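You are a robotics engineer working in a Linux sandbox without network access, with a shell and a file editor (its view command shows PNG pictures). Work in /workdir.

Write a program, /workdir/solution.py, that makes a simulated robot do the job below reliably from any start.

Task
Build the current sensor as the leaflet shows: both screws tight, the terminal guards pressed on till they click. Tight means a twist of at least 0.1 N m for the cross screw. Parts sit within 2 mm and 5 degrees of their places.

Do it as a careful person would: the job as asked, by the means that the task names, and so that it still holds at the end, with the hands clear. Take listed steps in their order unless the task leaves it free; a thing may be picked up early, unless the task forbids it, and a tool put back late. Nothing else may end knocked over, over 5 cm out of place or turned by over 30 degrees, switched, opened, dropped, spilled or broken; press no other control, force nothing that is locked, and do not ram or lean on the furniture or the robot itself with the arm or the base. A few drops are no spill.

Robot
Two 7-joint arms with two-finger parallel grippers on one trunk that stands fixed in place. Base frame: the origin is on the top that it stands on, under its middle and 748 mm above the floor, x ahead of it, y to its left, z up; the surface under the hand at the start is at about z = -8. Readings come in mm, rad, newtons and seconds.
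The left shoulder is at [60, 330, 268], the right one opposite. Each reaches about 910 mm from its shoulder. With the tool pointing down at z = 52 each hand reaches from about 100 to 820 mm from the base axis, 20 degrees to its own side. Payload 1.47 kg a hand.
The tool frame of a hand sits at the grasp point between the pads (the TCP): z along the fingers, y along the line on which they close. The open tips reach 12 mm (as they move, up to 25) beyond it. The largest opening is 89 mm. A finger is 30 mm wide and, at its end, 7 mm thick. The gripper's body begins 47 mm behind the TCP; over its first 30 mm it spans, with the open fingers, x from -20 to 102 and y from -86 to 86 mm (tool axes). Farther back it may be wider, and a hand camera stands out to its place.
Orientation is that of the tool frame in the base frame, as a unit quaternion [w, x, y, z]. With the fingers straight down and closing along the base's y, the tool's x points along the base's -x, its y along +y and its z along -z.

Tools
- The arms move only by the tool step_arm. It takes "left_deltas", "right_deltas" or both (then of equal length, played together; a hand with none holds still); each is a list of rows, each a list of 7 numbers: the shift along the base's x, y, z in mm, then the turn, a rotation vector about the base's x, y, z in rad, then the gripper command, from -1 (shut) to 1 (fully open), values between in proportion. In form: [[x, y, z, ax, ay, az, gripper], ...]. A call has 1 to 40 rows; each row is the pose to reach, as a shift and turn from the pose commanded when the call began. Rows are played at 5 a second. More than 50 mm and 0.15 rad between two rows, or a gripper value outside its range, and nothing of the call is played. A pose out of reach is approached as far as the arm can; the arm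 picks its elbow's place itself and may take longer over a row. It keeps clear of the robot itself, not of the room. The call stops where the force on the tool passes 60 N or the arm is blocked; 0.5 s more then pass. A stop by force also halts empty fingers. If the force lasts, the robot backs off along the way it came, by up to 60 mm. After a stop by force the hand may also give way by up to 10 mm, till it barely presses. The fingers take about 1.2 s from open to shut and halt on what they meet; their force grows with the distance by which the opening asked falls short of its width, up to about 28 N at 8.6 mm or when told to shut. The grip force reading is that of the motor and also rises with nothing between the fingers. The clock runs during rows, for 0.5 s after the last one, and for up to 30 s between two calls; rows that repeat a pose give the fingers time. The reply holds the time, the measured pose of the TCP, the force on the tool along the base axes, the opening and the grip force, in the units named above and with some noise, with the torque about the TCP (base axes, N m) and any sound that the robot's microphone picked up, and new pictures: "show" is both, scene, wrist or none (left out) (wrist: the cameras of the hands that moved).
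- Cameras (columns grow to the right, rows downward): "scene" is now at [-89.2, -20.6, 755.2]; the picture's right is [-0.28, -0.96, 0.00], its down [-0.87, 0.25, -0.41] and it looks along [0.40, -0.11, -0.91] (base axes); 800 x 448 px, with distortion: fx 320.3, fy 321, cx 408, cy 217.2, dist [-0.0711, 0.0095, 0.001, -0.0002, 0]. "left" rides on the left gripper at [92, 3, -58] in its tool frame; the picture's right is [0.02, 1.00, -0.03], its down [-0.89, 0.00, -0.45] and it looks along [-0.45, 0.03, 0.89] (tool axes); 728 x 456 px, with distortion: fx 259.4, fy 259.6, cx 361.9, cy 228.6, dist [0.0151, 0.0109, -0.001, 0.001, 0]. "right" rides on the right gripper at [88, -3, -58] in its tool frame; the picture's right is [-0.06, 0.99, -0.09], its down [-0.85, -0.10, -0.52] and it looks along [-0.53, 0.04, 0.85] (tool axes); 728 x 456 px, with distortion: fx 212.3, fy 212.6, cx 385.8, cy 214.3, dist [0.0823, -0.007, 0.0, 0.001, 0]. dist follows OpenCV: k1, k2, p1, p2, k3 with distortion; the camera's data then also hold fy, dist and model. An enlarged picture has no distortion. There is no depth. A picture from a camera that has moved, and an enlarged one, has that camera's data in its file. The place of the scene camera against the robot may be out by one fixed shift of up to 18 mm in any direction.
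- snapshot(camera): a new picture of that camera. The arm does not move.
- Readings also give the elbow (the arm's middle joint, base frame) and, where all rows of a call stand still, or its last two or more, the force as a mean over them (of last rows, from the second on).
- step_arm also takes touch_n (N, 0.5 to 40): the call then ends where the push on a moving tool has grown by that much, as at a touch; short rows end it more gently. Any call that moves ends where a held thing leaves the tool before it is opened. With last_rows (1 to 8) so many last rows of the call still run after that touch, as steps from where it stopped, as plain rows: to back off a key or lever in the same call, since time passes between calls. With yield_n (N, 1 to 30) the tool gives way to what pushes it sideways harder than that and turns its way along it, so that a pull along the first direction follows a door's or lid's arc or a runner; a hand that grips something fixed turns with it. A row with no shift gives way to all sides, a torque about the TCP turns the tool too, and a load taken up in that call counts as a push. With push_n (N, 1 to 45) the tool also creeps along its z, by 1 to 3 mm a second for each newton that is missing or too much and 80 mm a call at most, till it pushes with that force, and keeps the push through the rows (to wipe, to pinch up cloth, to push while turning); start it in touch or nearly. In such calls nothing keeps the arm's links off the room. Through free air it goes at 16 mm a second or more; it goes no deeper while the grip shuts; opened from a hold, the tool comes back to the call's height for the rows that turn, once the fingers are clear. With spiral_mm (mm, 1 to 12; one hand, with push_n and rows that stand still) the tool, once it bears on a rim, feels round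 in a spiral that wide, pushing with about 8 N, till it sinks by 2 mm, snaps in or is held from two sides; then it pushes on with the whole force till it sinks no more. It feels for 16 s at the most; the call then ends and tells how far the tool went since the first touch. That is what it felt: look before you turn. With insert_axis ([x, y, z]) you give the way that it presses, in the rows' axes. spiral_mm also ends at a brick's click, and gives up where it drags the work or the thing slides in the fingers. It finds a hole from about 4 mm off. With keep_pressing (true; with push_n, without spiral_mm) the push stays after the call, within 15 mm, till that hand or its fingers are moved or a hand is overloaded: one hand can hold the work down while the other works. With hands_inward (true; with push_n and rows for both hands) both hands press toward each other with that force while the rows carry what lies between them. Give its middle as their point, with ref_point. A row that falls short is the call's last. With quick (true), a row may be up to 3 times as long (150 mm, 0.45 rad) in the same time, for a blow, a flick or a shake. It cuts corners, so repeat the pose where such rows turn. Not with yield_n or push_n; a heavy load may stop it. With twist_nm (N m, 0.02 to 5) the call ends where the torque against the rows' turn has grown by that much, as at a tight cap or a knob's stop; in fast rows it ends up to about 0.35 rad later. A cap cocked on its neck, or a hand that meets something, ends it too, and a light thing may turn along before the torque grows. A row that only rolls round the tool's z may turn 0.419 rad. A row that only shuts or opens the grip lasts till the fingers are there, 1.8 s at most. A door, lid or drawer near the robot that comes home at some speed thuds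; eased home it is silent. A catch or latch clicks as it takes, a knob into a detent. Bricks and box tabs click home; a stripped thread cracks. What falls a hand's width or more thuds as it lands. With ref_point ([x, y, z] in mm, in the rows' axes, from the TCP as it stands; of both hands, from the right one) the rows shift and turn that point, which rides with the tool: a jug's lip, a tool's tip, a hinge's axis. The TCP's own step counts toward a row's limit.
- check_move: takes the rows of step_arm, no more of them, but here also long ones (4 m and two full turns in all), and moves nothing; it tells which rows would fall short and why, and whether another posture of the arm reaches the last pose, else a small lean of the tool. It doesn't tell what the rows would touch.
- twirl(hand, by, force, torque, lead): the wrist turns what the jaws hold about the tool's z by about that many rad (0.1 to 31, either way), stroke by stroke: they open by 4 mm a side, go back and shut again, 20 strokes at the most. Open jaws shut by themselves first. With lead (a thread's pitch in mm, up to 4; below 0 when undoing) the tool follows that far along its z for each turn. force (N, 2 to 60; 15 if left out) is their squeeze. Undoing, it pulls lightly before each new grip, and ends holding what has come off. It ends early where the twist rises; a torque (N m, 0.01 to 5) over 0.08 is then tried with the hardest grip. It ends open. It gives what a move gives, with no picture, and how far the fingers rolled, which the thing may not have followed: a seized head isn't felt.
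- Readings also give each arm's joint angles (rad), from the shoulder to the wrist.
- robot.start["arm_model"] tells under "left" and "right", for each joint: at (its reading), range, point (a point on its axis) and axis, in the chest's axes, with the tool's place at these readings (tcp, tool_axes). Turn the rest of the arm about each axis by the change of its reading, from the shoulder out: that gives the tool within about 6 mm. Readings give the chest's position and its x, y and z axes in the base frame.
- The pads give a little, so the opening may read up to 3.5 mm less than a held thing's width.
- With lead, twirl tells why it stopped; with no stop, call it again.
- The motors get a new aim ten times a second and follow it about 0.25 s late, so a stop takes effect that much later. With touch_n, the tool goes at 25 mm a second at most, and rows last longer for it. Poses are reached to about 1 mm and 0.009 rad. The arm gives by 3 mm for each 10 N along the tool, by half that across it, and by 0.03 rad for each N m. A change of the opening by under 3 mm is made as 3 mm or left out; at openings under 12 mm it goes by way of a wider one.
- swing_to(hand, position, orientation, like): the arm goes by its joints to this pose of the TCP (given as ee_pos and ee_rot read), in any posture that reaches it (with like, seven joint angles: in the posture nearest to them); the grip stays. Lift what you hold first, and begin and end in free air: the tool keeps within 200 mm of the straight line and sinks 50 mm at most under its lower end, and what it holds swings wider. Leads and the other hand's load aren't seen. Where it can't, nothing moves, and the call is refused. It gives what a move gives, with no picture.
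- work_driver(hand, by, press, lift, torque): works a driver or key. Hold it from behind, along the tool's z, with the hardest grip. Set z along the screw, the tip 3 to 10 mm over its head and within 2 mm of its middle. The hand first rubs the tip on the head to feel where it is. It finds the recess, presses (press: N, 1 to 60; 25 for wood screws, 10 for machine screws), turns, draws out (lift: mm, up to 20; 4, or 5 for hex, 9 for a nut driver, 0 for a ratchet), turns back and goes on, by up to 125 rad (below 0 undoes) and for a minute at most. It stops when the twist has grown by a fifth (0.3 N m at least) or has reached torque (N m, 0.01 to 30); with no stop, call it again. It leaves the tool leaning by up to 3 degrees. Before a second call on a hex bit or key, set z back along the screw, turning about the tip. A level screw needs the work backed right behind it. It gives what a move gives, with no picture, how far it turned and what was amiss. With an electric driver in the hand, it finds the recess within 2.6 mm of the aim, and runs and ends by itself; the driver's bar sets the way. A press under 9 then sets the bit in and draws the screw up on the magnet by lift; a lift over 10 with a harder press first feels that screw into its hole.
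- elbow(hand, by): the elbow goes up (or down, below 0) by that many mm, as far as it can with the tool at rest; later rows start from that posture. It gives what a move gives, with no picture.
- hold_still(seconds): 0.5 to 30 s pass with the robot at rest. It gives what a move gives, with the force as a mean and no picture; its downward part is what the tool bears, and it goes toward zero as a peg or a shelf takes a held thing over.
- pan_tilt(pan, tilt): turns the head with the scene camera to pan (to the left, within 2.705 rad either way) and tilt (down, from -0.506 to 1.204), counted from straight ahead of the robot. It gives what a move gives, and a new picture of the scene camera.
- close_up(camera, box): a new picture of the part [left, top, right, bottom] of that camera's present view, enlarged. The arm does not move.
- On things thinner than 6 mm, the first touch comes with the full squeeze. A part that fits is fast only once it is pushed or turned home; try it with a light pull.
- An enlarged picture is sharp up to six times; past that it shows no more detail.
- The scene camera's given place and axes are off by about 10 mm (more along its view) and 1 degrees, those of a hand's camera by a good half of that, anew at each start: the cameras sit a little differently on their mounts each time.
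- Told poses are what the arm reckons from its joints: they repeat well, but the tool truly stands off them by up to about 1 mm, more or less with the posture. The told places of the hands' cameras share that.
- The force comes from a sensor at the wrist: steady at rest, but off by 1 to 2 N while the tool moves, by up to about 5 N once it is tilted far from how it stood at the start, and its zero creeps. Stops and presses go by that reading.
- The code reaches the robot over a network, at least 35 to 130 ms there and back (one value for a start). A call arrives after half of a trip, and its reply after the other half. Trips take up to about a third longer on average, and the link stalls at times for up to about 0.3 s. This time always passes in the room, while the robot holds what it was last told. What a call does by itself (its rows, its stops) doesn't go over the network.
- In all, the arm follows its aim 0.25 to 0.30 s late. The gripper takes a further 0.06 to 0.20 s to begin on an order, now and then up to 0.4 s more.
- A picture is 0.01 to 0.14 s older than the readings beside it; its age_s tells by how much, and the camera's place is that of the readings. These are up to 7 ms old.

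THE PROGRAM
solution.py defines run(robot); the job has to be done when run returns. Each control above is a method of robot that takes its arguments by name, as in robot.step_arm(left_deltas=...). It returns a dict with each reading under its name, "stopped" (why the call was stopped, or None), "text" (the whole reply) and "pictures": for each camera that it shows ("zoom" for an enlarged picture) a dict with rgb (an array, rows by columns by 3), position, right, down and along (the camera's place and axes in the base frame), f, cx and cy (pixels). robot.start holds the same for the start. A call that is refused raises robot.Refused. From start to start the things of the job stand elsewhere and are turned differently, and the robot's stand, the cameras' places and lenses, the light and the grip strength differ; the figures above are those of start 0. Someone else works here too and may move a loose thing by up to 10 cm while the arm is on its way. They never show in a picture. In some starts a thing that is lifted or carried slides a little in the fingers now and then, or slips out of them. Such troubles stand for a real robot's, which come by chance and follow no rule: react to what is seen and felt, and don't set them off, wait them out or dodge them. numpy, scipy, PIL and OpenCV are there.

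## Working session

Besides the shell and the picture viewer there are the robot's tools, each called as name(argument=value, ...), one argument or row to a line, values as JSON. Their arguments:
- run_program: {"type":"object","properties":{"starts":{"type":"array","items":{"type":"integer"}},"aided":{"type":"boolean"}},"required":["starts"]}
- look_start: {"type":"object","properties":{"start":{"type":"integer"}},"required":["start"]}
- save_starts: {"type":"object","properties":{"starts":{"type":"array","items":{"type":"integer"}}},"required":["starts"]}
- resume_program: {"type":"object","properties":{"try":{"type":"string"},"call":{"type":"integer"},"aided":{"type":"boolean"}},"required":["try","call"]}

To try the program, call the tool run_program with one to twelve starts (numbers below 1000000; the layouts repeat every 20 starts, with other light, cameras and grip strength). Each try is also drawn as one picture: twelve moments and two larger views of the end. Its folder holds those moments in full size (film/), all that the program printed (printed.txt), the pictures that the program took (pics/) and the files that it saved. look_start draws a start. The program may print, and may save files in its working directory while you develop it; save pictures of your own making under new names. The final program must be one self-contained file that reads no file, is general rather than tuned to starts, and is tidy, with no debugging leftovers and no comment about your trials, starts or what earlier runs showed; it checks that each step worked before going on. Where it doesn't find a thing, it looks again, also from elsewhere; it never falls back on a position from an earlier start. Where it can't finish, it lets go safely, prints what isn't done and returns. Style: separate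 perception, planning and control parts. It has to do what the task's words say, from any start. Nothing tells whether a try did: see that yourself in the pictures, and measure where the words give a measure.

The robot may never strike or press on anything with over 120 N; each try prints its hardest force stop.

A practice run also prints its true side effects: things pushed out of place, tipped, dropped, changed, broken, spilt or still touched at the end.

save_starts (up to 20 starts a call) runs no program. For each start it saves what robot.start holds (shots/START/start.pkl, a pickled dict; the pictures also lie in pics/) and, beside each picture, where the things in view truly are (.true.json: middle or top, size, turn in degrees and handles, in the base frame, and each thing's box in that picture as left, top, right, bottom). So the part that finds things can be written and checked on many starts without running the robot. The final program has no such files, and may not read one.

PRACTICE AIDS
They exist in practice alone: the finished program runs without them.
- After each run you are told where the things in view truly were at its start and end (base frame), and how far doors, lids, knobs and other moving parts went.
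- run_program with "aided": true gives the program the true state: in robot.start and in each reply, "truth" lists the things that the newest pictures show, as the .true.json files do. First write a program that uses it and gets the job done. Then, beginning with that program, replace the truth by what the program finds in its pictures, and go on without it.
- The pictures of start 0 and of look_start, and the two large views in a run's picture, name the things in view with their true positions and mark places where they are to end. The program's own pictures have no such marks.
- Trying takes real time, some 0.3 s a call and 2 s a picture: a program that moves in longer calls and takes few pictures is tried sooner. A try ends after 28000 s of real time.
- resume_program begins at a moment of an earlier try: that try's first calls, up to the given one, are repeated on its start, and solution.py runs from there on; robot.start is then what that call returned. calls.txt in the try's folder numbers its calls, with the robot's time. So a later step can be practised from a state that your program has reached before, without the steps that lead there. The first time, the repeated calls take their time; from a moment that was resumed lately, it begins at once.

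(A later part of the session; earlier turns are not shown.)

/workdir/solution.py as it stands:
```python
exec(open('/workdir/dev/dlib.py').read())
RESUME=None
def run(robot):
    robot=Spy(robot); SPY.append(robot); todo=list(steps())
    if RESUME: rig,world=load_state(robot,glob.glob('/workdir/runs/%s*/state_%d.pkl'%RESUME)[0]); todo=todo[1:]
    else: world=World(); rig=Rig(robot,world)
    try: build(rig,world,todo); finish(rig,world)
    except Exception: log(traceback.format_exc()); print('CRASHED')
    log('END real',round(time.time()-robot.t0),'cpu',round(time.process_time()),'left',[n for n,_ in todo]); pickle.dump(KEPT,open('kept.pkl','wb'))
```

View /workdir/pics/m.png

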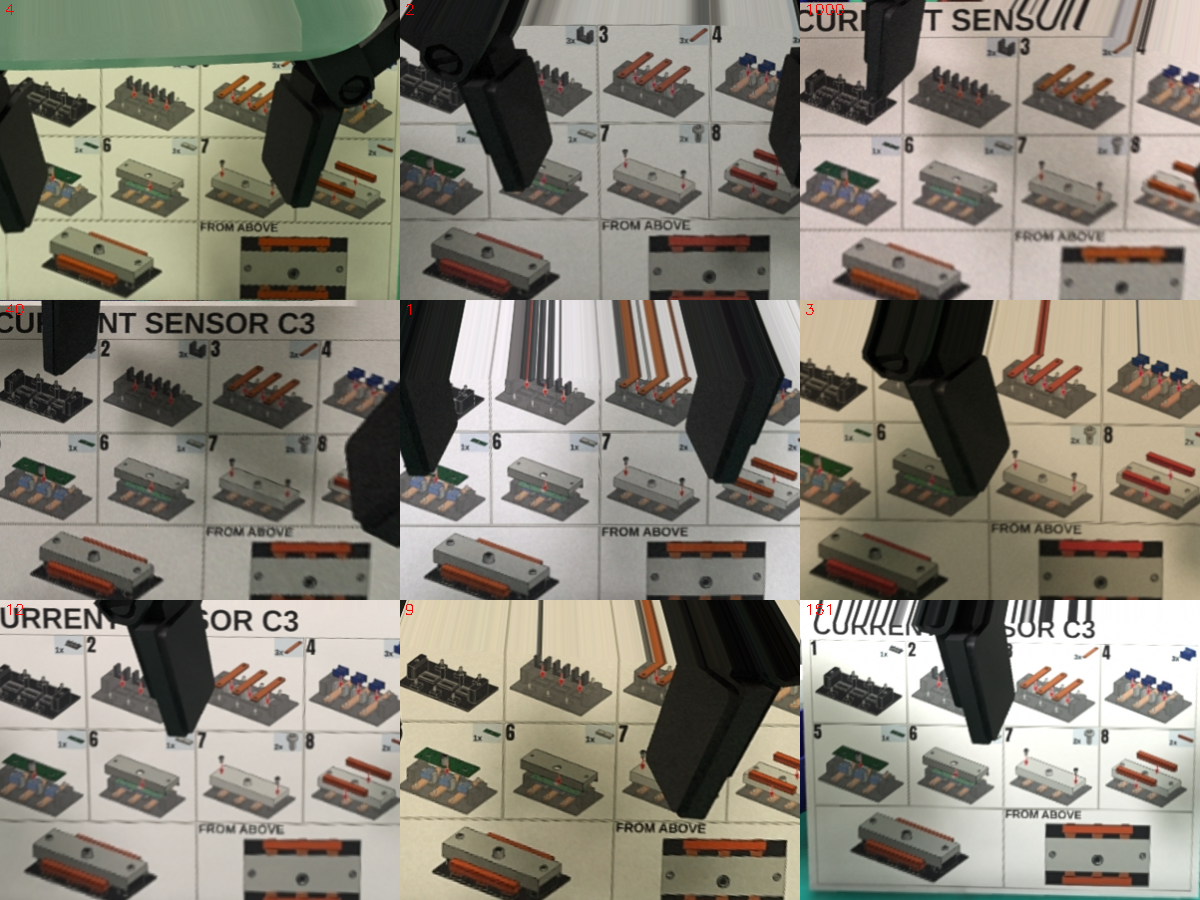

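```bash
cd /workdir && python3 dev/build.py && grep -nv '# DEV$' src/*.py | awk -F: '{l=$0; sub(/^[^:]*:[^:]*:/,"",l); if(length(l)>120) print $1":"$2":"l}' | sed 's/^src\///'
```

```text
undefined [] unused [] []
3214 lines; long: 23
16_models.py:174:    for k, (face, half, end, radius) in itertools.product(SIGNS, ((44.7, 14.8, 10.45, 2.9), (51.72, 16.07, 11.86, 4.2))):
17_kinds.py:12:    def __init__(self, name, count, shape, pattern, rests=((0, (0, 0, 0)),), odd_rests=(), same=(HALF_TURN,), sized=True):
18_world.py:113:            known = [t for t in self.loose(kind) if all(norm(t.centre - f.centre) > 14 for f in found if f.kind is kind)]
18_world.py:145:        return np.min([heights - self.table, CEILING - heights, mast_distance(points), self.backdrop_distance(points)], 0)
20_picture.py:265:    return Fit(nudged(frame, x) @ inside, support(sightings, model(x), shape.roughness), sum(len(s.points) for s in sightings))
22_colour.py:51:        sums = cv2.resize(np.dstack([self.rgb, np.ones_like(bare)]) * bare[..., None], size, interpolation=cv2.INTER_AREA)
24_calibrate.py:38:    """Fits the things' edges in all pictures; moves cameras and things, and gives the camera's shift and a size factor."""
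24_calibrate.py:48:                      @ nudged(things[k].pose, nudges[k]), s.points * (1 + k * x[0])) for (i, k), s in zip(pairs, sightings)]
28_track.py:18:    return max(0, world.table - points[:, 2].min(), *(-t.shape.distance(apply(inverse(t.pose), points)).min() for t in sure))
28_track.py:100:    for slide, swivel, twist in itertools.product(slides, swivels, np.arange(-2, 3) * 0.025 if thing.kind is BOARD else [0]):
28_track.py:133:    """Finds a round shape that points at anchor, near a guessed point: in one picture, then along that ray in the other."""
28_track.py:141:    T = max(guesses, key=lambda T: best_shift(pictures[1], shape, T, 0, spread=spreads[1])[0] - 0.01 * norm(T[:3, 3] - guess))
42_ways.py:138:        """The easiest way of a load between two tool poses that needs no change of posture: its strain and its poses."""
44_grasps.py:114:        for (cost, rest), slide, pitch in itertools.product(landings(thing, across, -down), slides, (0, -0.5, 0.5, 1.05)):
44_grasps.py:142:    spins = [turn(k * np.pi / 12 * EZ) for k in range(1, 12)] if abs(up[2]) > 0.9 else [turn(k * 0.3 * up) for k in SIGNS]
44_grasps.py:235:    return [t for t in parts_round(world, [thing]) if not t.kind.small and t.pose[2, 3] > world.table + 0.8 and lies_on(t)]
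44_grasps.py:319:    others = [t.shape.distance(apply(inverse(t.pose), points)) for t in world.near(points[0], 2 * thing.radius + 25, [thing])]
50_control.py:165:            spin = min((short + k * 2 * np.pi * unit(short) for k in (0, -1, 1)), key=lambda v, last=spin: norm(v - last))
50_control.py:216:        """The ways to the target that the arm can go from its posture, each with its strain from there on; best first."""
60_setup.py:20:        chosen.append(max(views, key=lambda view: min(norm(view[0][:3, 2] - T[:3, 2]) + 0.3 * norm(view[0][:3, 0] - T[:3, 0])
60_setup.py:40:            pictures.append(arm.camera.close_up(apply(world.fixture.pose, world.fixture.shape.box), 22 if pictures else 50))
64_handle.py:65:        search_sensor(rig, world, kind, [world.base.pose @ pose(place) for place in box_corners((0, -70, 70), (-35, 35), [0])])
66_drive.py:53:    pictures = [arm.other.camera.close_up([head, guess + 15 * EZ], 20), arm.camera.close_up([head, guess + 50 * EZ], 16)]
```

```bash
cd /workdir && cat src/42_ways.py src/44_grasps.py | grep -v '# DEV$' | head -c 29500
```

```text
LIFT = 30.0


def backed(tool, distance):
    return tool @ pose((0, 0, -distance))


def surface_points(box, spacing):
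    axes = [np.linspace(a, b, int(np.ceil((b - a) / spacing)) + 1) for a, b in box]
    grid = np.array(box_corners(*axes))
    low, high = np.transpose(box)
    return grid[((grid == low) | (grid == high)).any(1)]


@functools.lru_cache(None)
def hand_points(gap, spacing=34.0):
    return np.vstack([surface_points(box, spacing) for box in hand_boxes(gap)])


def carried(poses, points):
    """The points, given in the tool frame, for each of the tool poses."""
    poses = np.reshape(poses, (-1, 4, 4))
    return points @ poses[:, :3, :3].transpose(0, 2, 1) + poses[:, None, :3, 3]


def blend(start, end, step=40.0, spin=0.14, extra_turn=0.0):
    """Poses in even steps from start (left out) to end; extra_turn is added to the turn about the vertical."""
    w, *_, z = Rotation.from_matrix(end[:3, :3] @ start[:3, :3].T).as_quat(scalar_first=True)
    twist = wrap(2 * np.arctan2(z, w))
    lean = rotvec(rot(-twist * EZ) @ end[:3, :3] @ start[:3, :3].T)
    twist += extra_turn
    shift = end[:3, 3] - start[:3, 3]
    count = int(max(norm(shift) / step, np.hypot(twist, norm(lean)) / spin)) + 1
    return [pose(start[:3, 3] + f * shift, rot(f * twist * EZ) @ rot(f * lean) @ start[:3, :3])
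            for f in np.arange(1, count + 1) / count]


class Planner:
    """Finds postures and free ways for one arm."""

    EASY = np.array([0.7, -0.2, -0.3, 2.2, -0.1, 1.0, 0.0])
    WEIGHTS = np.array([0.25, 0.3, 0.25, 0.1, 0.2, 0.1, 0.06])
    SEEDS = np.array([(q1, -0.3, q3, 2.4, q5, q6, q7) for q1, q3 in ((-0.6, 0), (0.6, 0), (1.8, 0), (1.5, -1), (0, 1))
                      for q5, q6 in ((0, 1), (1.6, 1.2), (-1.6, 1.2), (0, -0.7), (2.9, -0.7), (-2.9, -0.7))
                      for q7 in (-1.6, 1.6)])
    RADII = np.array([70, 68, 62, 66, 66, 56, 54, 48, 46, 46, 46, 58, 42, 42, 44, 46, 44, 42])
    UPPER, FAR_FROM_HAND = 8, 10
    MARGIN, HOPELESS = 12.0, 9.0
    PARKED = np.array([1.3, -0.9, -1.1, 2.3, -0.7, 1.5, 0.6])

    def __init__(self, chain, world):
        self.chain, self.world = chain, world
        self.side = int(np.sign(chain.shoulder[1]))
        self.hand = hand_points(FULL_GAP)
        self.skip = ()
        self.other = np.zeros((0, 4))
        self.home = tool_down((310, 410 * self.side, 320), 0.0)
        self.home_posture = chain.solve(self.home, self.PARKED)[0][0]
        self.setbacks = []

    def holding(self, gap, thing=None, T=None):
        """The planner for a hand that is this far open and holds a thing at pose T."""
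        planner = copy.copy(self)
        planner.hand, planner.skip = hand_points(round(gap)), (thing,)
        if thing:
            planner.hand = np.vstack([planner.hand, apply(T, surface_points(thing.shape.bounds.T, 15))])
        return planner

    def links(self, q):
        """Tool poses and the centres of balls that cover the links."""
        T, points, axes = self.chain.forward(q)
        shoulder, top, elbow, wrist, flange = (points[:, i] for i in (1, 2, 3, 4, 6))
        forearm = axes[:, 4] * np.sign(((wrist - elbow) * axes[:, 4]).sum(1, keepdims=True))
        balls = [shoulder + f * (top - shoulder) for f in (0, 0.3, 0.6, 0.85)]
        balls += [elbow, elbow + 50 * self.side * axes[:, 3]]
        balls += [wrist - d * forearm for d in (280, 225, 170, 115, 60, 0)]
        balls += [wrist - d * forearm + bulge * self.side * axes[:, 5] for d, bulge in ((115, 28), (60, 50), (0, 52))]
        return T, np.stack(balls + [flange - d * T[:, :3, 2] for d in (105, 60, 15)], 1)

    def body(self, q):
        """The whole arm in one posture as balls (centre, radius), for the other arm to keep clear of."""
        T, balls = self.links(q)
        hand = np.array([(0, 0, -110, 62), (0, 45, -45, 48), (0, -45, -45, 48), (0, 0, 0, 50), (80, 0, -80, 42)])
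        return np.vstack([np.column_stack([balls[0], self.RADII]),
                          np.column_stack([apply(T[0], hand[:, :3]), hand[:, 3]])])

    def from_other(self, points):
        gaps = cdist(points.reshape(-1, 3), self.other[:, :3]) - self.other[:, 3]
        return gaps.min(1, initial=1e3).reshape(points.shape[:-1])

    def arm_room(self, q):
        """For each posture, the least distance of the links from the room, the other arm and the own hand."""
        T, balls = self.links(q)
        lower, far = slice(self.UPPER, None), slice(self.FAR_FROM_HAND)
        outer = np.min([self.world.room_distance(balls), self.world.work_distance(balls),
                        self.from_other(balls), column_distance(balls, [-self.side])], 0) - self.RADII
        wrist = column_distance(balls[:, lower], [self.side]) - self.RADII[lower] + 6
        hand = carried(T, self.hand[::3])
        own = np.linalg.norm(hand[:, :, None] - balls[:, None, far], axis=3) - self.RADII[far]
        return np.min([outer.min(1), wrist.min(1), own.min((1, 2))], 0)

    def hand_room(self, poses):
        """For each tool pose, the least distance of the hand and its load from anything else."""
        points = carried(poses, self.hand)
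        return np.minimum(self.world.distance(points, self.skip), self.from_other(points)).min(1)

    def strain(self, q):
        """How awkward postures are."""
        spare = np.minimum(q - self.chain.low, self.chain.high - q)
        return ((q - self.EASY) ** 2 * self.WEIGHTS + 3 * np.maximum(1 - spare / 0.4, 0) ** 2).sum(-1)

    def postures(self, poses):
        """Postures for the first pose from which the tool gets through the others, and their strains; best first."""
        q, there = self.chain.solve(poses[-1], self.SEEDS)
        q, strain = q[there], np.zeros(there.sum())
        for T in poses[::-1]:
            if len(q):
                before, (q, there) = q, self.chain.solve(T, q, 8)
                there &= (self.arm_room(q) > 4) & (np.abs(q - before).max(1) < 1.1)
                q, strain = q[there], np.maximum(strain, self.strain(q))[there]
        order = np.argsort(strain)
        return q[order], strain[order]

    def effort(self, tool, distance):
        """How awkward it is to come down to this pose; poses at which the arm had trouble count for more."""
        gaps = [(weight, *difference(tool, T)) for weight, T in self.setbacks]
        troubles = sum(weight if norm(spin) < 0.3 else 0.5 for weight, shift, spin in gaps if norm(shift) < 25)
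        if troubles >= self.HOPELESS or self.from_other(carried(shifted(tool, distance * EZ), self.hand)).min() < 0:
            return np.inf
        return min(self.postures([shifted(tool, distance * EZ), tool])[1], default=np.inf) + troubles

    def raised(self, tool):
        """Where the hand goes with what it has gripped: straight up, or back along the fingers if a wall is near."""
        up = shifted(tool, LIFT * EZ)
        return up if self.world.wall_distance(carried(up, self.hand)).min() > 15 else backed(tool, LIFT)

    def carriage(self, start, end):
        """The easiest way of a load between two tool poses that needs no change of posture: its strain and its poses."""
        ways = [[start, *way[::2], way[-1], end] for way in self.routes(self.raised(start), shifted(end, 35 * EZ))]
        return min(((min(self.postures(way)[1], default=np.inf) + 0.06 * len(way), way) for way in ways),
                   key=first, default=(np.inf, []))

    def follow(self, q, poses):
        """The postures in which the arm passes the poses, or None if it can't."""
        path = [q]
        for T in poses:
            solved, there = self.chain.solve(T, path[-1], 6, 0.03)
            if not there[0] or np.abs(solved[0] - path[-1]).max() > 0.6:
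                return None
            path.append(solved[0])
        room = self.arm_room(path)
        return np.array(path[1:]) if room.min() > min(2, room[0] - 2) else None

    def routes(self, start, end):
        """Free ways of the tool, each up, across and down, the low and direct ones first."""
        ends = np.array([start, end])
        need = np.minimum(self.hand_room(ends) - 1, self.MARGIN)
        heights = carried(ends, self.hand)[..., 2].min(1) - self.world.table
        twist = wrap(heading(end @ inverse(start)))
        levels = (0, 25, 36, 48, 60, 72, 85, 110, 160, 230)[2 * (norm(end[:2, 3] - start[:2, 3]) > 90):]
        for extra_turn in (0, -2 * np.pi * np.sign(twist)):
            for detour in (None, (300, 150 * self.side)):
                for level in levels:
                    up, over = (shifted(T, EZ * max(level - h, 0)) for T, h in zip(ends, heights))
                    across = blend(up, over, 20 if detour else 40, 0.07 if detour else 0.14, extra_turn)
                    if detour:
                        bow = np.append(detour - (up[:2, 3] + over[:2, 3]) / 2, 0)
                        across = [shifted(T, bow * np.sin(np.pi * k / len(across))) for k, T in enumerate(across, 1)]
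                    way = [start, *blend(start, up), *across, *blend(over, end)]
                    fine = np.array([T for a, b in zip(way, way[1:]) for T in blend(a, b, 14, 0.1)])
                    away = np.linalg.norm(fine[:, None, :3, 3] - ends[:, :3, 3], axis=2)
                    if (self.hand_room(fine) > np.minimum((need + 0.1 * np.maximum(away - 30, 0)).min(1),
                                                          self.MARGIN)).all():
                        yield [T for a, b in zip(way, way[1:]) for T in blend(a, b, 45, 0.145)]
                        break

    def swing_is_free(self, a, b, need):
        """Whether the straight way between two postures is free and keeps close to the tool's straight line."""
        q = np.linspace(a, b, int(np.abs(b - a).max() / 0.08) + 3)
        T = self.chain.forward(q)[0]
        places = T[:, :3, 3]
        stray = cdist(places, np.linspace(places[0], places[-1], 20)).min(1).max()
        if stray > 160 or places[:, 2].min() < min(places[[0, -1], 2]) - 35:
            return False
        room = self.arm_room(q)
        return room.min() > min(8, room[0] - 1, room[-1] - 1) and self.hand_room(T).min() > need

    def swings(self, start, goal, random):
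        """Postures that lead from start to goal by straight ways of the joints, or None."""
        need = min(2 * self.MARGIN, *self.hand_room(self.chain.forward([start, goal])[0]) - 3)
        trees = [[start]], [[goal]]
        if self.swing_is_free(start, goal, need):
            return [goal]
        for k in range(250):
            middle = start + random.uniform(0, 1, 7) * (goal - start)
            middle += random.uniform(0, 0.6) * (self.EASY - middle) + random.normal(0, 0.25 + k / 400, 7)
            middle = np.clip(middle, self.chain.low + 0.15, self.chain.high - 0.15)
            if self.arm_room(middle)[0] < 20 or self.hand_room(self.chain.forward(middle)[0])[0] < 50:
                continue
            links = []
            for tree in trees:
                nearest = sorted(tree, key=lambda path: len(path) + norm(path[-1] - middle))[:3]
                link = next((path for path in nearest if self.swing_is_free(path[-1], middle, need)), None)
                if link:
                    links.append(link)
                    tree.append(link + [middle])
            if len(links) == 2:
                return links[0][1:] + [middle] + links[1][::-1]
        return None
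# ----------------------------------------------------------------------------------------------
# Planning: where the parts go and how they are held
# ----------------------------------------------------------------------------------------------

class Stage:
    """One step of the leaflet: the seats in the base, and how far over its seat a part first meets a guide."""

    def __init__(self, kind, places, entry, yaw=0.0, touch=5.0):
        self.kind, self.places, self.entry, self.yaw, self.touch = kind, np.array(places, float), entry, yaw, touch

    def seat(self, number, scale):
        return pose(self.places[number] * scale, rot(self.yaw * EZ))


WIDEST = 60.0
PHASES = (0, -PITCH, PITCH)
BAR_TOP, HOOD_TOP = PEDESTAL_Z + BAR_THICKNESS, TOWER_Z + HOOD_PAD
STAGES = (Stage(CORE, [(x, 0, FLOOR_Z) for x in PHASES], 4.5),
          Stage(BAR, [(x, 0, PEDESTAL_Z) for x in PHASES], 16.0, QUARTER),
          Stage(BLOCK, [(x, 0, BAR_TOP) for x in PHASES], 12.5),
          Stage(BOARD, [(0, 0, LEDGE_Z)], 6.0),
          Stage(HOOD, [(0, 0, HOOD_TOP - HOOD_HEIGHT)], 19.0),
          Stage(SCREW, [(k * SCREW_X, 0, TOWER_Z + SHANK) for k in SIGNS], HOOD_PAD, touch=3.0),
          Stage(GUARD, [(0, k * STUD_Y, STUD_Z - 2) for k in SIGNS], 2.0))


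def underneath(stage, seat, scale):
    """The stage before this one and the numbers of its parts on which a part at this seat comes to lie, in pairs."""
    return [(below, number) for below in STAGES[:STAGES.index(stage)][-1:] for number in range(below.kind.count)
            if 1 in (stage.kind.count, below.kind.count) or abs(below.seat(number, scale)[0, 3] - seat[0, 3]) < 5]


class Hold:
    """A way to hold a thing: the fingertips' pose in its frame, its width there, and how it can be laid down."""

    def __init__(self, tips, width, cost=0.0, rest=None):
        self.tips, self.tool = tips, backed(tips, tip_reach(width))
        self.width, self.cost, self.rest = width, cost, rest


def fitting_holds(thing, scale):
    """The holds in which a part can be put into the base."""
    width, both_ways = np.ptp(thing.shape.bounds[:, 1]), (0, np.pi)
    if thing.kind is CORE:
        return [Hold(tool_down((0, 0, z), yaw), width, cost) for z, cost in ((11, 0), (15.5, 1)) for yaw in both_ways]
    if thing.kind is BAR:
        return [Hold(tool_down((-x * scale * np.cos(yaw), 0, z), yaw), width, 0.1 * abs(x - 34) + z)
                for x in (27, 34, 42, 50) for z in (-1, 0.4) for yaw in both_ways]
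    if thing.kind is BLOCK:
        return [Hold(tool_down((0, 0, z), yaw), width, cost) for z, cost in ((3, 0), (7, 1)) for yaw in both_ways]
    if thing.kind is BOARD:
        return [Hold(tool_down((0, CONNECTOR_Y * scale, 6), yaw), 2 * CONNECTOR_RADIUS * scale, 1 - np.sin(yaw))
                for yaw in np.arange(8) * np.pi / 4]
    if thing.kind is HOOD:
        return [Hold(tool_down((x, 0, 11), yaw), width, 0.04 * abs(x)) for x in (0, -20, 20) for yaw in both_ways]
    if thing.kind is SCREW:
        return [Hold(tool_down((0, 0, 1.5 * scale), 0, SCREW_LEAN) @ pose((11.3, 0, 5.4 * scale - 0.4)), width)]
    return [Hold(tool_down((x, 0, GUARD_HEIGHT * scale - 4), yaw), width, 0.05 * abs(x))
            for x in (0, -15, 15) for yaw in both_ways]


def finger_ends(width, spare):
    """Points round the ends of the fingers, from the middle between the tips."""
    arc = [(k * (12 + 4 * np.sin(a)), 4 * np.cos(a) - 4) for k in SIGNS for a in np.linspace(0, QUARTER, 4)]
    return np.array([(x, k * (width / 2 + spare + 7), z) for x, z in arc for k in SIGNS])


def cross_section(thing, across):
    """Points on the face that a pad meets when it comes along this axis."""
    if thing.kind is SCREW:
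        return np.array([HEAD_HEIGHT / 3 * EZ])
    middle = thing.shape.bounds.mean(0)
    grid = np.array(box_corners(*(np.arange(low + 1, high, 2) for low, high in thing.shape.bounds.T)))
    face = grid[(grid @ across > (grid @ across).max() - 1) & (thing.shape.distance(grid) < 0)]
    return face - np.outer((face - middle) @ across, across)


def quarter_turns(thing, up):
    """How often a thing with this side up must be tipped in the hand till it is upright."""
    wanted = max(((thing.kind.rest @ same)[2, :3] for same in thing.kind.symmetries), key=lambda v: v @ up)
    width = np.ptp(thing.shape.bounds, axis=0) @ np.abs(np.cross(up, wanted))
    return 0 if up @ wanted > 0.9 else 1 if up @ wanted > -0.5 and width < WIDEST else 2


def landings(thing, across, up):
    """The ways to let go of a thing that is held along an axis: on a face or tipped toward it; each with a cost."""
    def rest(top):
        return pose(rotation=np.array([np.cross(across, top), across, top]))

    found = []
    for top in [thing.kind.rest[2, :3]] if thing.kind.round else [v for v in AXES if v @ across == 0 and v @ up > -0.5]:
        cost = 5 * quarter_turns(thing, top)
        if cost and thing.kind is BAR:
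            found += [(1, turn(k * 0.4 * EX) @ rest(top)) for k in SIGNS if top[1]]
            continue
        found.append((cost, rest(top)))
        if top @ up < 0.3 and thing.kind.small:
            found.append((cost + 1, rest(rot(1.12 * unit(np.cross(up, top))) @ up)))
    return found


def rough_holds(thing, table):
    """Holds by any two faces, to lay a thing down elsewhere and, if it has tumbled, more nearly upright."""
    size, up = np.ptp(thing.shape.bounds, axis=0), thing.pose[2, :3]
    corners, holds = np.vstack(thing.shape.corners), []
    for across in (EY, -EY) if thing.kind.round else AXES:
        width, down = abs(size @ across), unit(across * (across @ up) - up)
        if abs(across @ up) > 0.72 or width > WIDEST:
            continue
        down = next((v for v in AXES if v @ down > 0.94 and not thing.kind.round), down)
        face, along = cross_section(thing, across), np.cross(across, down)
        middle, length = (face.min(0) + face.max(0)) / 2, np.ptp(face @ along)
        slides = np.linspace(-1, 1, 7 if length > 50 else 5)
        for (cost, rest), slide, pitch in itertools.product(landings(thing, across, -down), slides, (0, -0.5, 0.5, 1.05)):
            tips = pose(middle, np.column_stack([along, across, down]) @ rot(pitch * EY))
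            tips = shifted(tips, slide * (max(length / 2 - 7, 0) * along + 11.3 * tips[:3, 0]))
            top, ends = rest[2, :3], apply(tips, finger_ends(width, 5))
            if not -0.65 < np.arctan2(tips[:3, 0] @ top, -tips[:3, 2] @ top) < 1.15:
                continue
            floors = (up, table - thing.pose[2, 3]), (top, (corners @ top).min())
            deepest = min(7, *(((ends @ v).min() - floor) / max(-tips[:3, 2] @ v, 0.1) for v, floor in floors))
            for less in (0.2, 4, 8, 12):
                T = backed(tips, less - deepest)
                under_pad = box_distance(apply(inverse(T), face), (-12, -99, -99), (12, 99, -4)) < 2.5
                if under_pad.sum() >= min(len(face), 8):
                    holds.append(Hold(T, width, cost + 1.5 * abs(slide) + abs(pitch) + 0.3 * less, rest))
    return holds + skewed(holds, up) + endwise_holds(thing, table) if thing.kind.round else holds


def endwise_holds(thing, table):
    """Holds of a lying screw by its two ends, which need no room beside it."""
    if abs(thing.pose[2, 2]) > 0.5:
        return []
    yaw, lowest = np.arctan2(*thing.pose[1::-1, 2]), apply(thing.pose, np.vstack(thing.shape.corners))[:, 2].min()
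    tips = [(tool_down((*thing.centre[:2], max(lowest, table)), yaw + k * QUARTER) @ pose(slide * EX), abs(slide))
            for k in SIGNS for slide in (0, -6, 6, -10, 10, -12, 12)]
    return [Hold(inverse(thing.pose) @ T, np.ptp(thing.shape.bounds[:, 2]), 4 + slide / 6) for T, slide in tips]


def skewed(holds, up):
    """More holds for a round thing: from all sides if it stands, a little askew if it lies."""
    spins = [turn(k * np.pi / 12 * EZ) for k in range(1, 12)] if abs(up[2]) > 0.9 else [turn(k * 0.3 * up) for k in SIGNS]
    return [Hold(spin @ h.tips, h.width, h.cost + 1, h.rest @ inverse(spin)) for h in holds for spin in spins]


def nose_holds(scale):
    """Holds across the front of the screwdriver's handle, with the camera toward the tip."""
    return [Hold(turn(roll * EZ) @ turn(-QUARTER * EY) @ tool_down((14 * scale, 0, 15 * abs(roll) - 10), np.pi),
                 26 * scale, 5 * abs(roll)) for roll in (0, -0.3, 0.3)]


def rear_hold(scale, side):
    """The hold of the screwdriver from behind."""
    return Hold(tool_down((0, 0, 55 * scale), -side * QUARTER), 28.4 * scale)


def meeting_pose(side):
    """The screwdriver's pose when it changes hands; its handle leans toward this side."""
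    return pose((340, 0, 200), rot(EZ * side * (QUARTER + 0.3)) @ rot(0.5 * EY))


def presenting_pose(planner, point):
    """A tool pose beside the fixture in which a point of the tool frame lies toward the other arm."""
    y = planner.world.fixture.pose[1, 3]
    yaw = np.arctan2(point[1], point[0]) - planner.side * QUARTER
    tools = [tool_down((300, y - np.copysign(200, y), 150), yaw + spin) for spin in (0, -0.4, 0.4)]
    return min(tools, key=lambda T: planner.effort(T, 0))


@functools.lru_cache(None)
def finger_points(width, opening):
    """Points on the fingers and their links, both at the opening and shut on the width."""
    return np.vstack([surface_points(box, 3.5 if k < 4 else 10) for gap in (width, opening)
                      for k, box in enumerate(hand_boxes(gap)[:6])])


def finger_room(world, tool, width, opening, skip):
    """The least distance of the fingers from the things round them; the tips may just touch what lies below."""
    points = apply(tool, finger_points(round(width), round(opening))) + 1.3 * EZ
    points = points[points[:, 2] < world.table + 75]
    return min([t.shape.distance(apply(inverse(t.pose), points)).min(initial=99)
                for t in world.near(tool[:3, 3], 70, skip)], default=99)


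def standoff(world, tool, opening, thing):
    """How far back along its fingers the hand can go from this pose without meeting the room."""
    distances, hand = np.arange(0, 131, 10), hand_points(round(opening), 17.0)
    points = carried([backed(tool, d) for d in distances], hand)
    free = world.wall_distance(points).min(1) > 6
    if not free[0] or world.distance(points[0, hand[:, 2] < -25], [thing]).min() < 2:
        return 0
    return distances[np.append(free, False).argmin() - 1]


class Plan:
    """Which arm takes which thing in which hold, the place to which it brings it, and the tool's way there."""

    def __init__(self, arm, thing, hold, opening, cost=0.0, place=None, way=()):
        self.arm, self.thing, self.hold, self.opening = arm, thing, hold, opening
        self.cost, self.place, self.way = cost, place, way

    @property
    def tool(self):
        return self.thing.pose @ self.hold.tool


def cheapest(plans):
    return min((plan for plan in plans if plan and plan.cost < np.inf), key=lambda plan: plan.cost, default=None)


def parts_round(world, things):
    """The loose parts next to these things, the nearest first."""
    def gap(part):
        return min(norm(part.centre - thing.centre) - thing.radius for thing in things) - part.radius

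    return sorted((t for stage in STAGES for t in world.loose(stage.kind) if t not in things and gap(t) < 15), key=gap)


def wedged_onto(world, thing):
    """The long parts that reach into this one."""
    def depth(other):
        return -box_distance(apply(inverse(thing.pose) @ other.pose, other.shape.points), *thing.shape.bounds).min()

    long_parts = [t for t in parts_round(world, [thing]) if not t.kind.small and t.trust > SURE]
    return [t for t in long_parts if depth(t) > 1.5 and not thing.kind.small]


def burdens(world, thing):
    """The loose things that lie on this one."""
    def lies_on(other):
        points = apply(inverse(thing.pose) @ other.pose, other.shape.points)
        over = points[box_distance(points[:, :2], *thing.shape.bounds[:, :2]) < -2]
        return len(over) > 8 and over[:, 2].mean() > thing.shape.corners[0][:, 2].max() + 1

    return [t for t in parts_round(world, [thing]) if not t.kind.small and t.pose[2, 3] > world.table + 0.8 and lies_on(t)]


def free_holds(world, thing, holds):
    """The best of the holds for which the hand has room, each with a cost and an opening."""
    found = []
    for hold in sorted(holds, key=lambda h: h.cost):
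        tool = thing.pose @ hold.tool
        lowest = apply(tool, finger_ends(hold.width, 2) + tip_reach(hold.width) * EZ)[:, 2].min()
        if lowest < world.table - 0.9 or sum(norm(rotvec(inverse(h.tool) @ hold.tool)) < 0.1 for _, h, _ in found) > 2:
            continue
        room, spare = max((min(finger_room(world, tool, hold.width, hold.width + 2 * spare, [thing]), spare), spare)
                          for spare in (2.5, 5) if hold.width + 2 * spare > 12)
        distance = standoff(world, tool, hold.width + 2 * spare, thing) if room > 0.8 else 0
        if distance >= 50:
            found.append((hold.cost + 5 / room + 0.01 * (130 - distance), hold, hold.width + 2 * spare))
    return sorted(found, key=first)


def plan_carrying(planners, world, thing, holds, places):
    """The best plan to take a thing in one of the holds to one of the places(planner, hold), or None."""
    best = Plan(None, thing, None, 0, np.inf)
    for (cost, hold, opening), (arm, planner) in itertools.product(free_holds(world, thing, holds), planners.items()):
        tool = thing.pose @ hold.tool
        cost += planner.effort(tool, 60) if cost + 3 < best.cost else np.inf
        if cost + 2.5 >= best.cost:
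            continue
        loaded = planner.holding(hold.width, thing, inverse(hold.tool))
        goals = sorted(((cost + extra + planner.effort(place @ hold.tool, 50), place)
                        for extra, place in places(planner, hold)), key=first)
        for least, place in goals[:6]:
            if least + 2 < best.cost:
                strain, way = loaded.carriage(tool, place @ hold.tool)
                best = cheapest([best, Plan(arm, thing, hold, opening, least + 0.6 * strain, place, way)]) or best
    return cheapest([best])


def plan_fitting(planners, world, thing, seat):
    """The best plan to take a part and put it on its seat."""
    turns = [turn(k * np.pi / 8 * EZ) for k in range(16)] if thing.kind is SCREW else thing.kind.symmetries[:2]

    def has_room(tool, width):
        wrist = apply(inverse(world.base.pose), backed(tool, 90)[:3, 3])
        over_hood = box_distance(wrist[:2], *world.shape(HOOD).bounds[:, :2]) < 30
        return finger_room(world, tool, width, width + 3, [thing]) > -1.2 and not (over_hood and thing.kind is SCREW)

    def seats(_, hold):
        places = [world.base.pose @ seat @ same for same in turns]
        return [(0, place) for place in places if has_room(place @ hold.tool, hold.width)]

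    return plan_carrying(planners, world, thing, fitting_holds(thing, world.scale), seats)


def free_places(world, thing, hold):
    """Poses on free patches of the table in which the thing can be laid down from this hold, each with a cost.

    The screwdriver is best laid where both arms get at it.
    """
    spots = np.array(box_corners(np.arange(160, 541, 20), np.arange(-460, 461, 20), [world.table + 5]), float)
    others = [box_distance(apply(inverse(t.pose), spots), *t.shape.bounds) for t in world.things if t is not thing]
    room = np.min([world.wall_distance(spots) - 60, *others], 0) - thing.radius
    costs = np.linalg.norm(spots - thing.centre, axis=1) / 300 + np.abs(spots[:, 0] - 320) / 150
    costs += np.maximum(45 - room, 0) / 6 + np.maximum(np.abs(spots[:, 1]) - 180, 0) / 15 * (thing.kind is DRIVER)
    rest, places = thing.kind.rest if hold.rest is None else hold.rest, []
    yaw = heading(thing.pose @ hold.tool @ turn(QUARTER * EZ)) - heading(rest @ hold.tool @ turn(QUARTER * EZ))
    for _ in range(5):
        spot, cost = spots[costs.argmin()], costs.min()
        costs[np.linalg.norm(spots - spot, axis=1) < 90] = np.inf
        for spin in (0, -0.8, 0.8, -1.6, 1.6):
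            T = resting_pose(thing.kind, thing.shape, (0, rotvec(rest)), spot - 5 * EZ, yaw + spin)
            if standoff(world, T @ hold.tool, hold.width + 10, thing) >= 50:
                places.append((cost + 0.4 * abs(spin), T))
    return places


def plan_moving(planners, world, thing):
    """The best plan to lay a thing on a free patch of the table."""
    holds = nose_holds(world.scale) if thing.kind is DRIVER else rough_holds(thing, world.table)
    return plan_carrying(planners, world, thing, holds, lambda _, hold: free_places(world, thing, hold))


def gaps_round(world, thing, shift):
    """How far the edges of a thing would be from all else, if it were shifted like that."""
    points = apply(thing.pose, thing.shape.points[::2]) + shift + EZ
    others = [t.shape.distance(apply(inverse(t.pose), points)) for t in world.near(points[0], 2 * thing.radius + 25, [thing])]
    return np.minimum(np.min([world.wall_distance(points), *others], 0), 25)


def free_shifts(world, thing):
    """The shifts by which a thing can slide, each with a cost that falls with the room that it gains."""
    now = gaps_round(world, thing, 0)
    for yaw in heading(world.fixture.pose) + np.arange(24) * np.pi / 12:
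        for length in range(5, 136, 5):
            gaps = gaps_round(world, thing, length * rot(yaw * EZ) @ EX)
            if gaps.min() < min(now.min(), 2) - 0.5:
                break
            if length % 15 == 0 and gaps.mean() > min(now.mean() + 2, 24):
                yield 0.03 * length - 0.5 * gaps.mean(), yaw, length


def pushing_holds(thing, yaw, table):
    """The poses of the shut fingers behind a thing that is to be pushed in this direction."""
    frame = pose((*thing.centre[:2], 0), rot(yaw * EZ))
    corners = apply(inverse(frame) @ thing.pose, np.vstack(thing.shape.corners))
    (rear, _, bottom), height = corners.min(0), np.ptp(corners[:, 2])
    for k, offset in itertools.product(range(4), (0, -1, 1)):
        behind, aside = (10, 9) if k % 2 else (19, 3)
        tips = tool_down((rear - behind, offset * a
```

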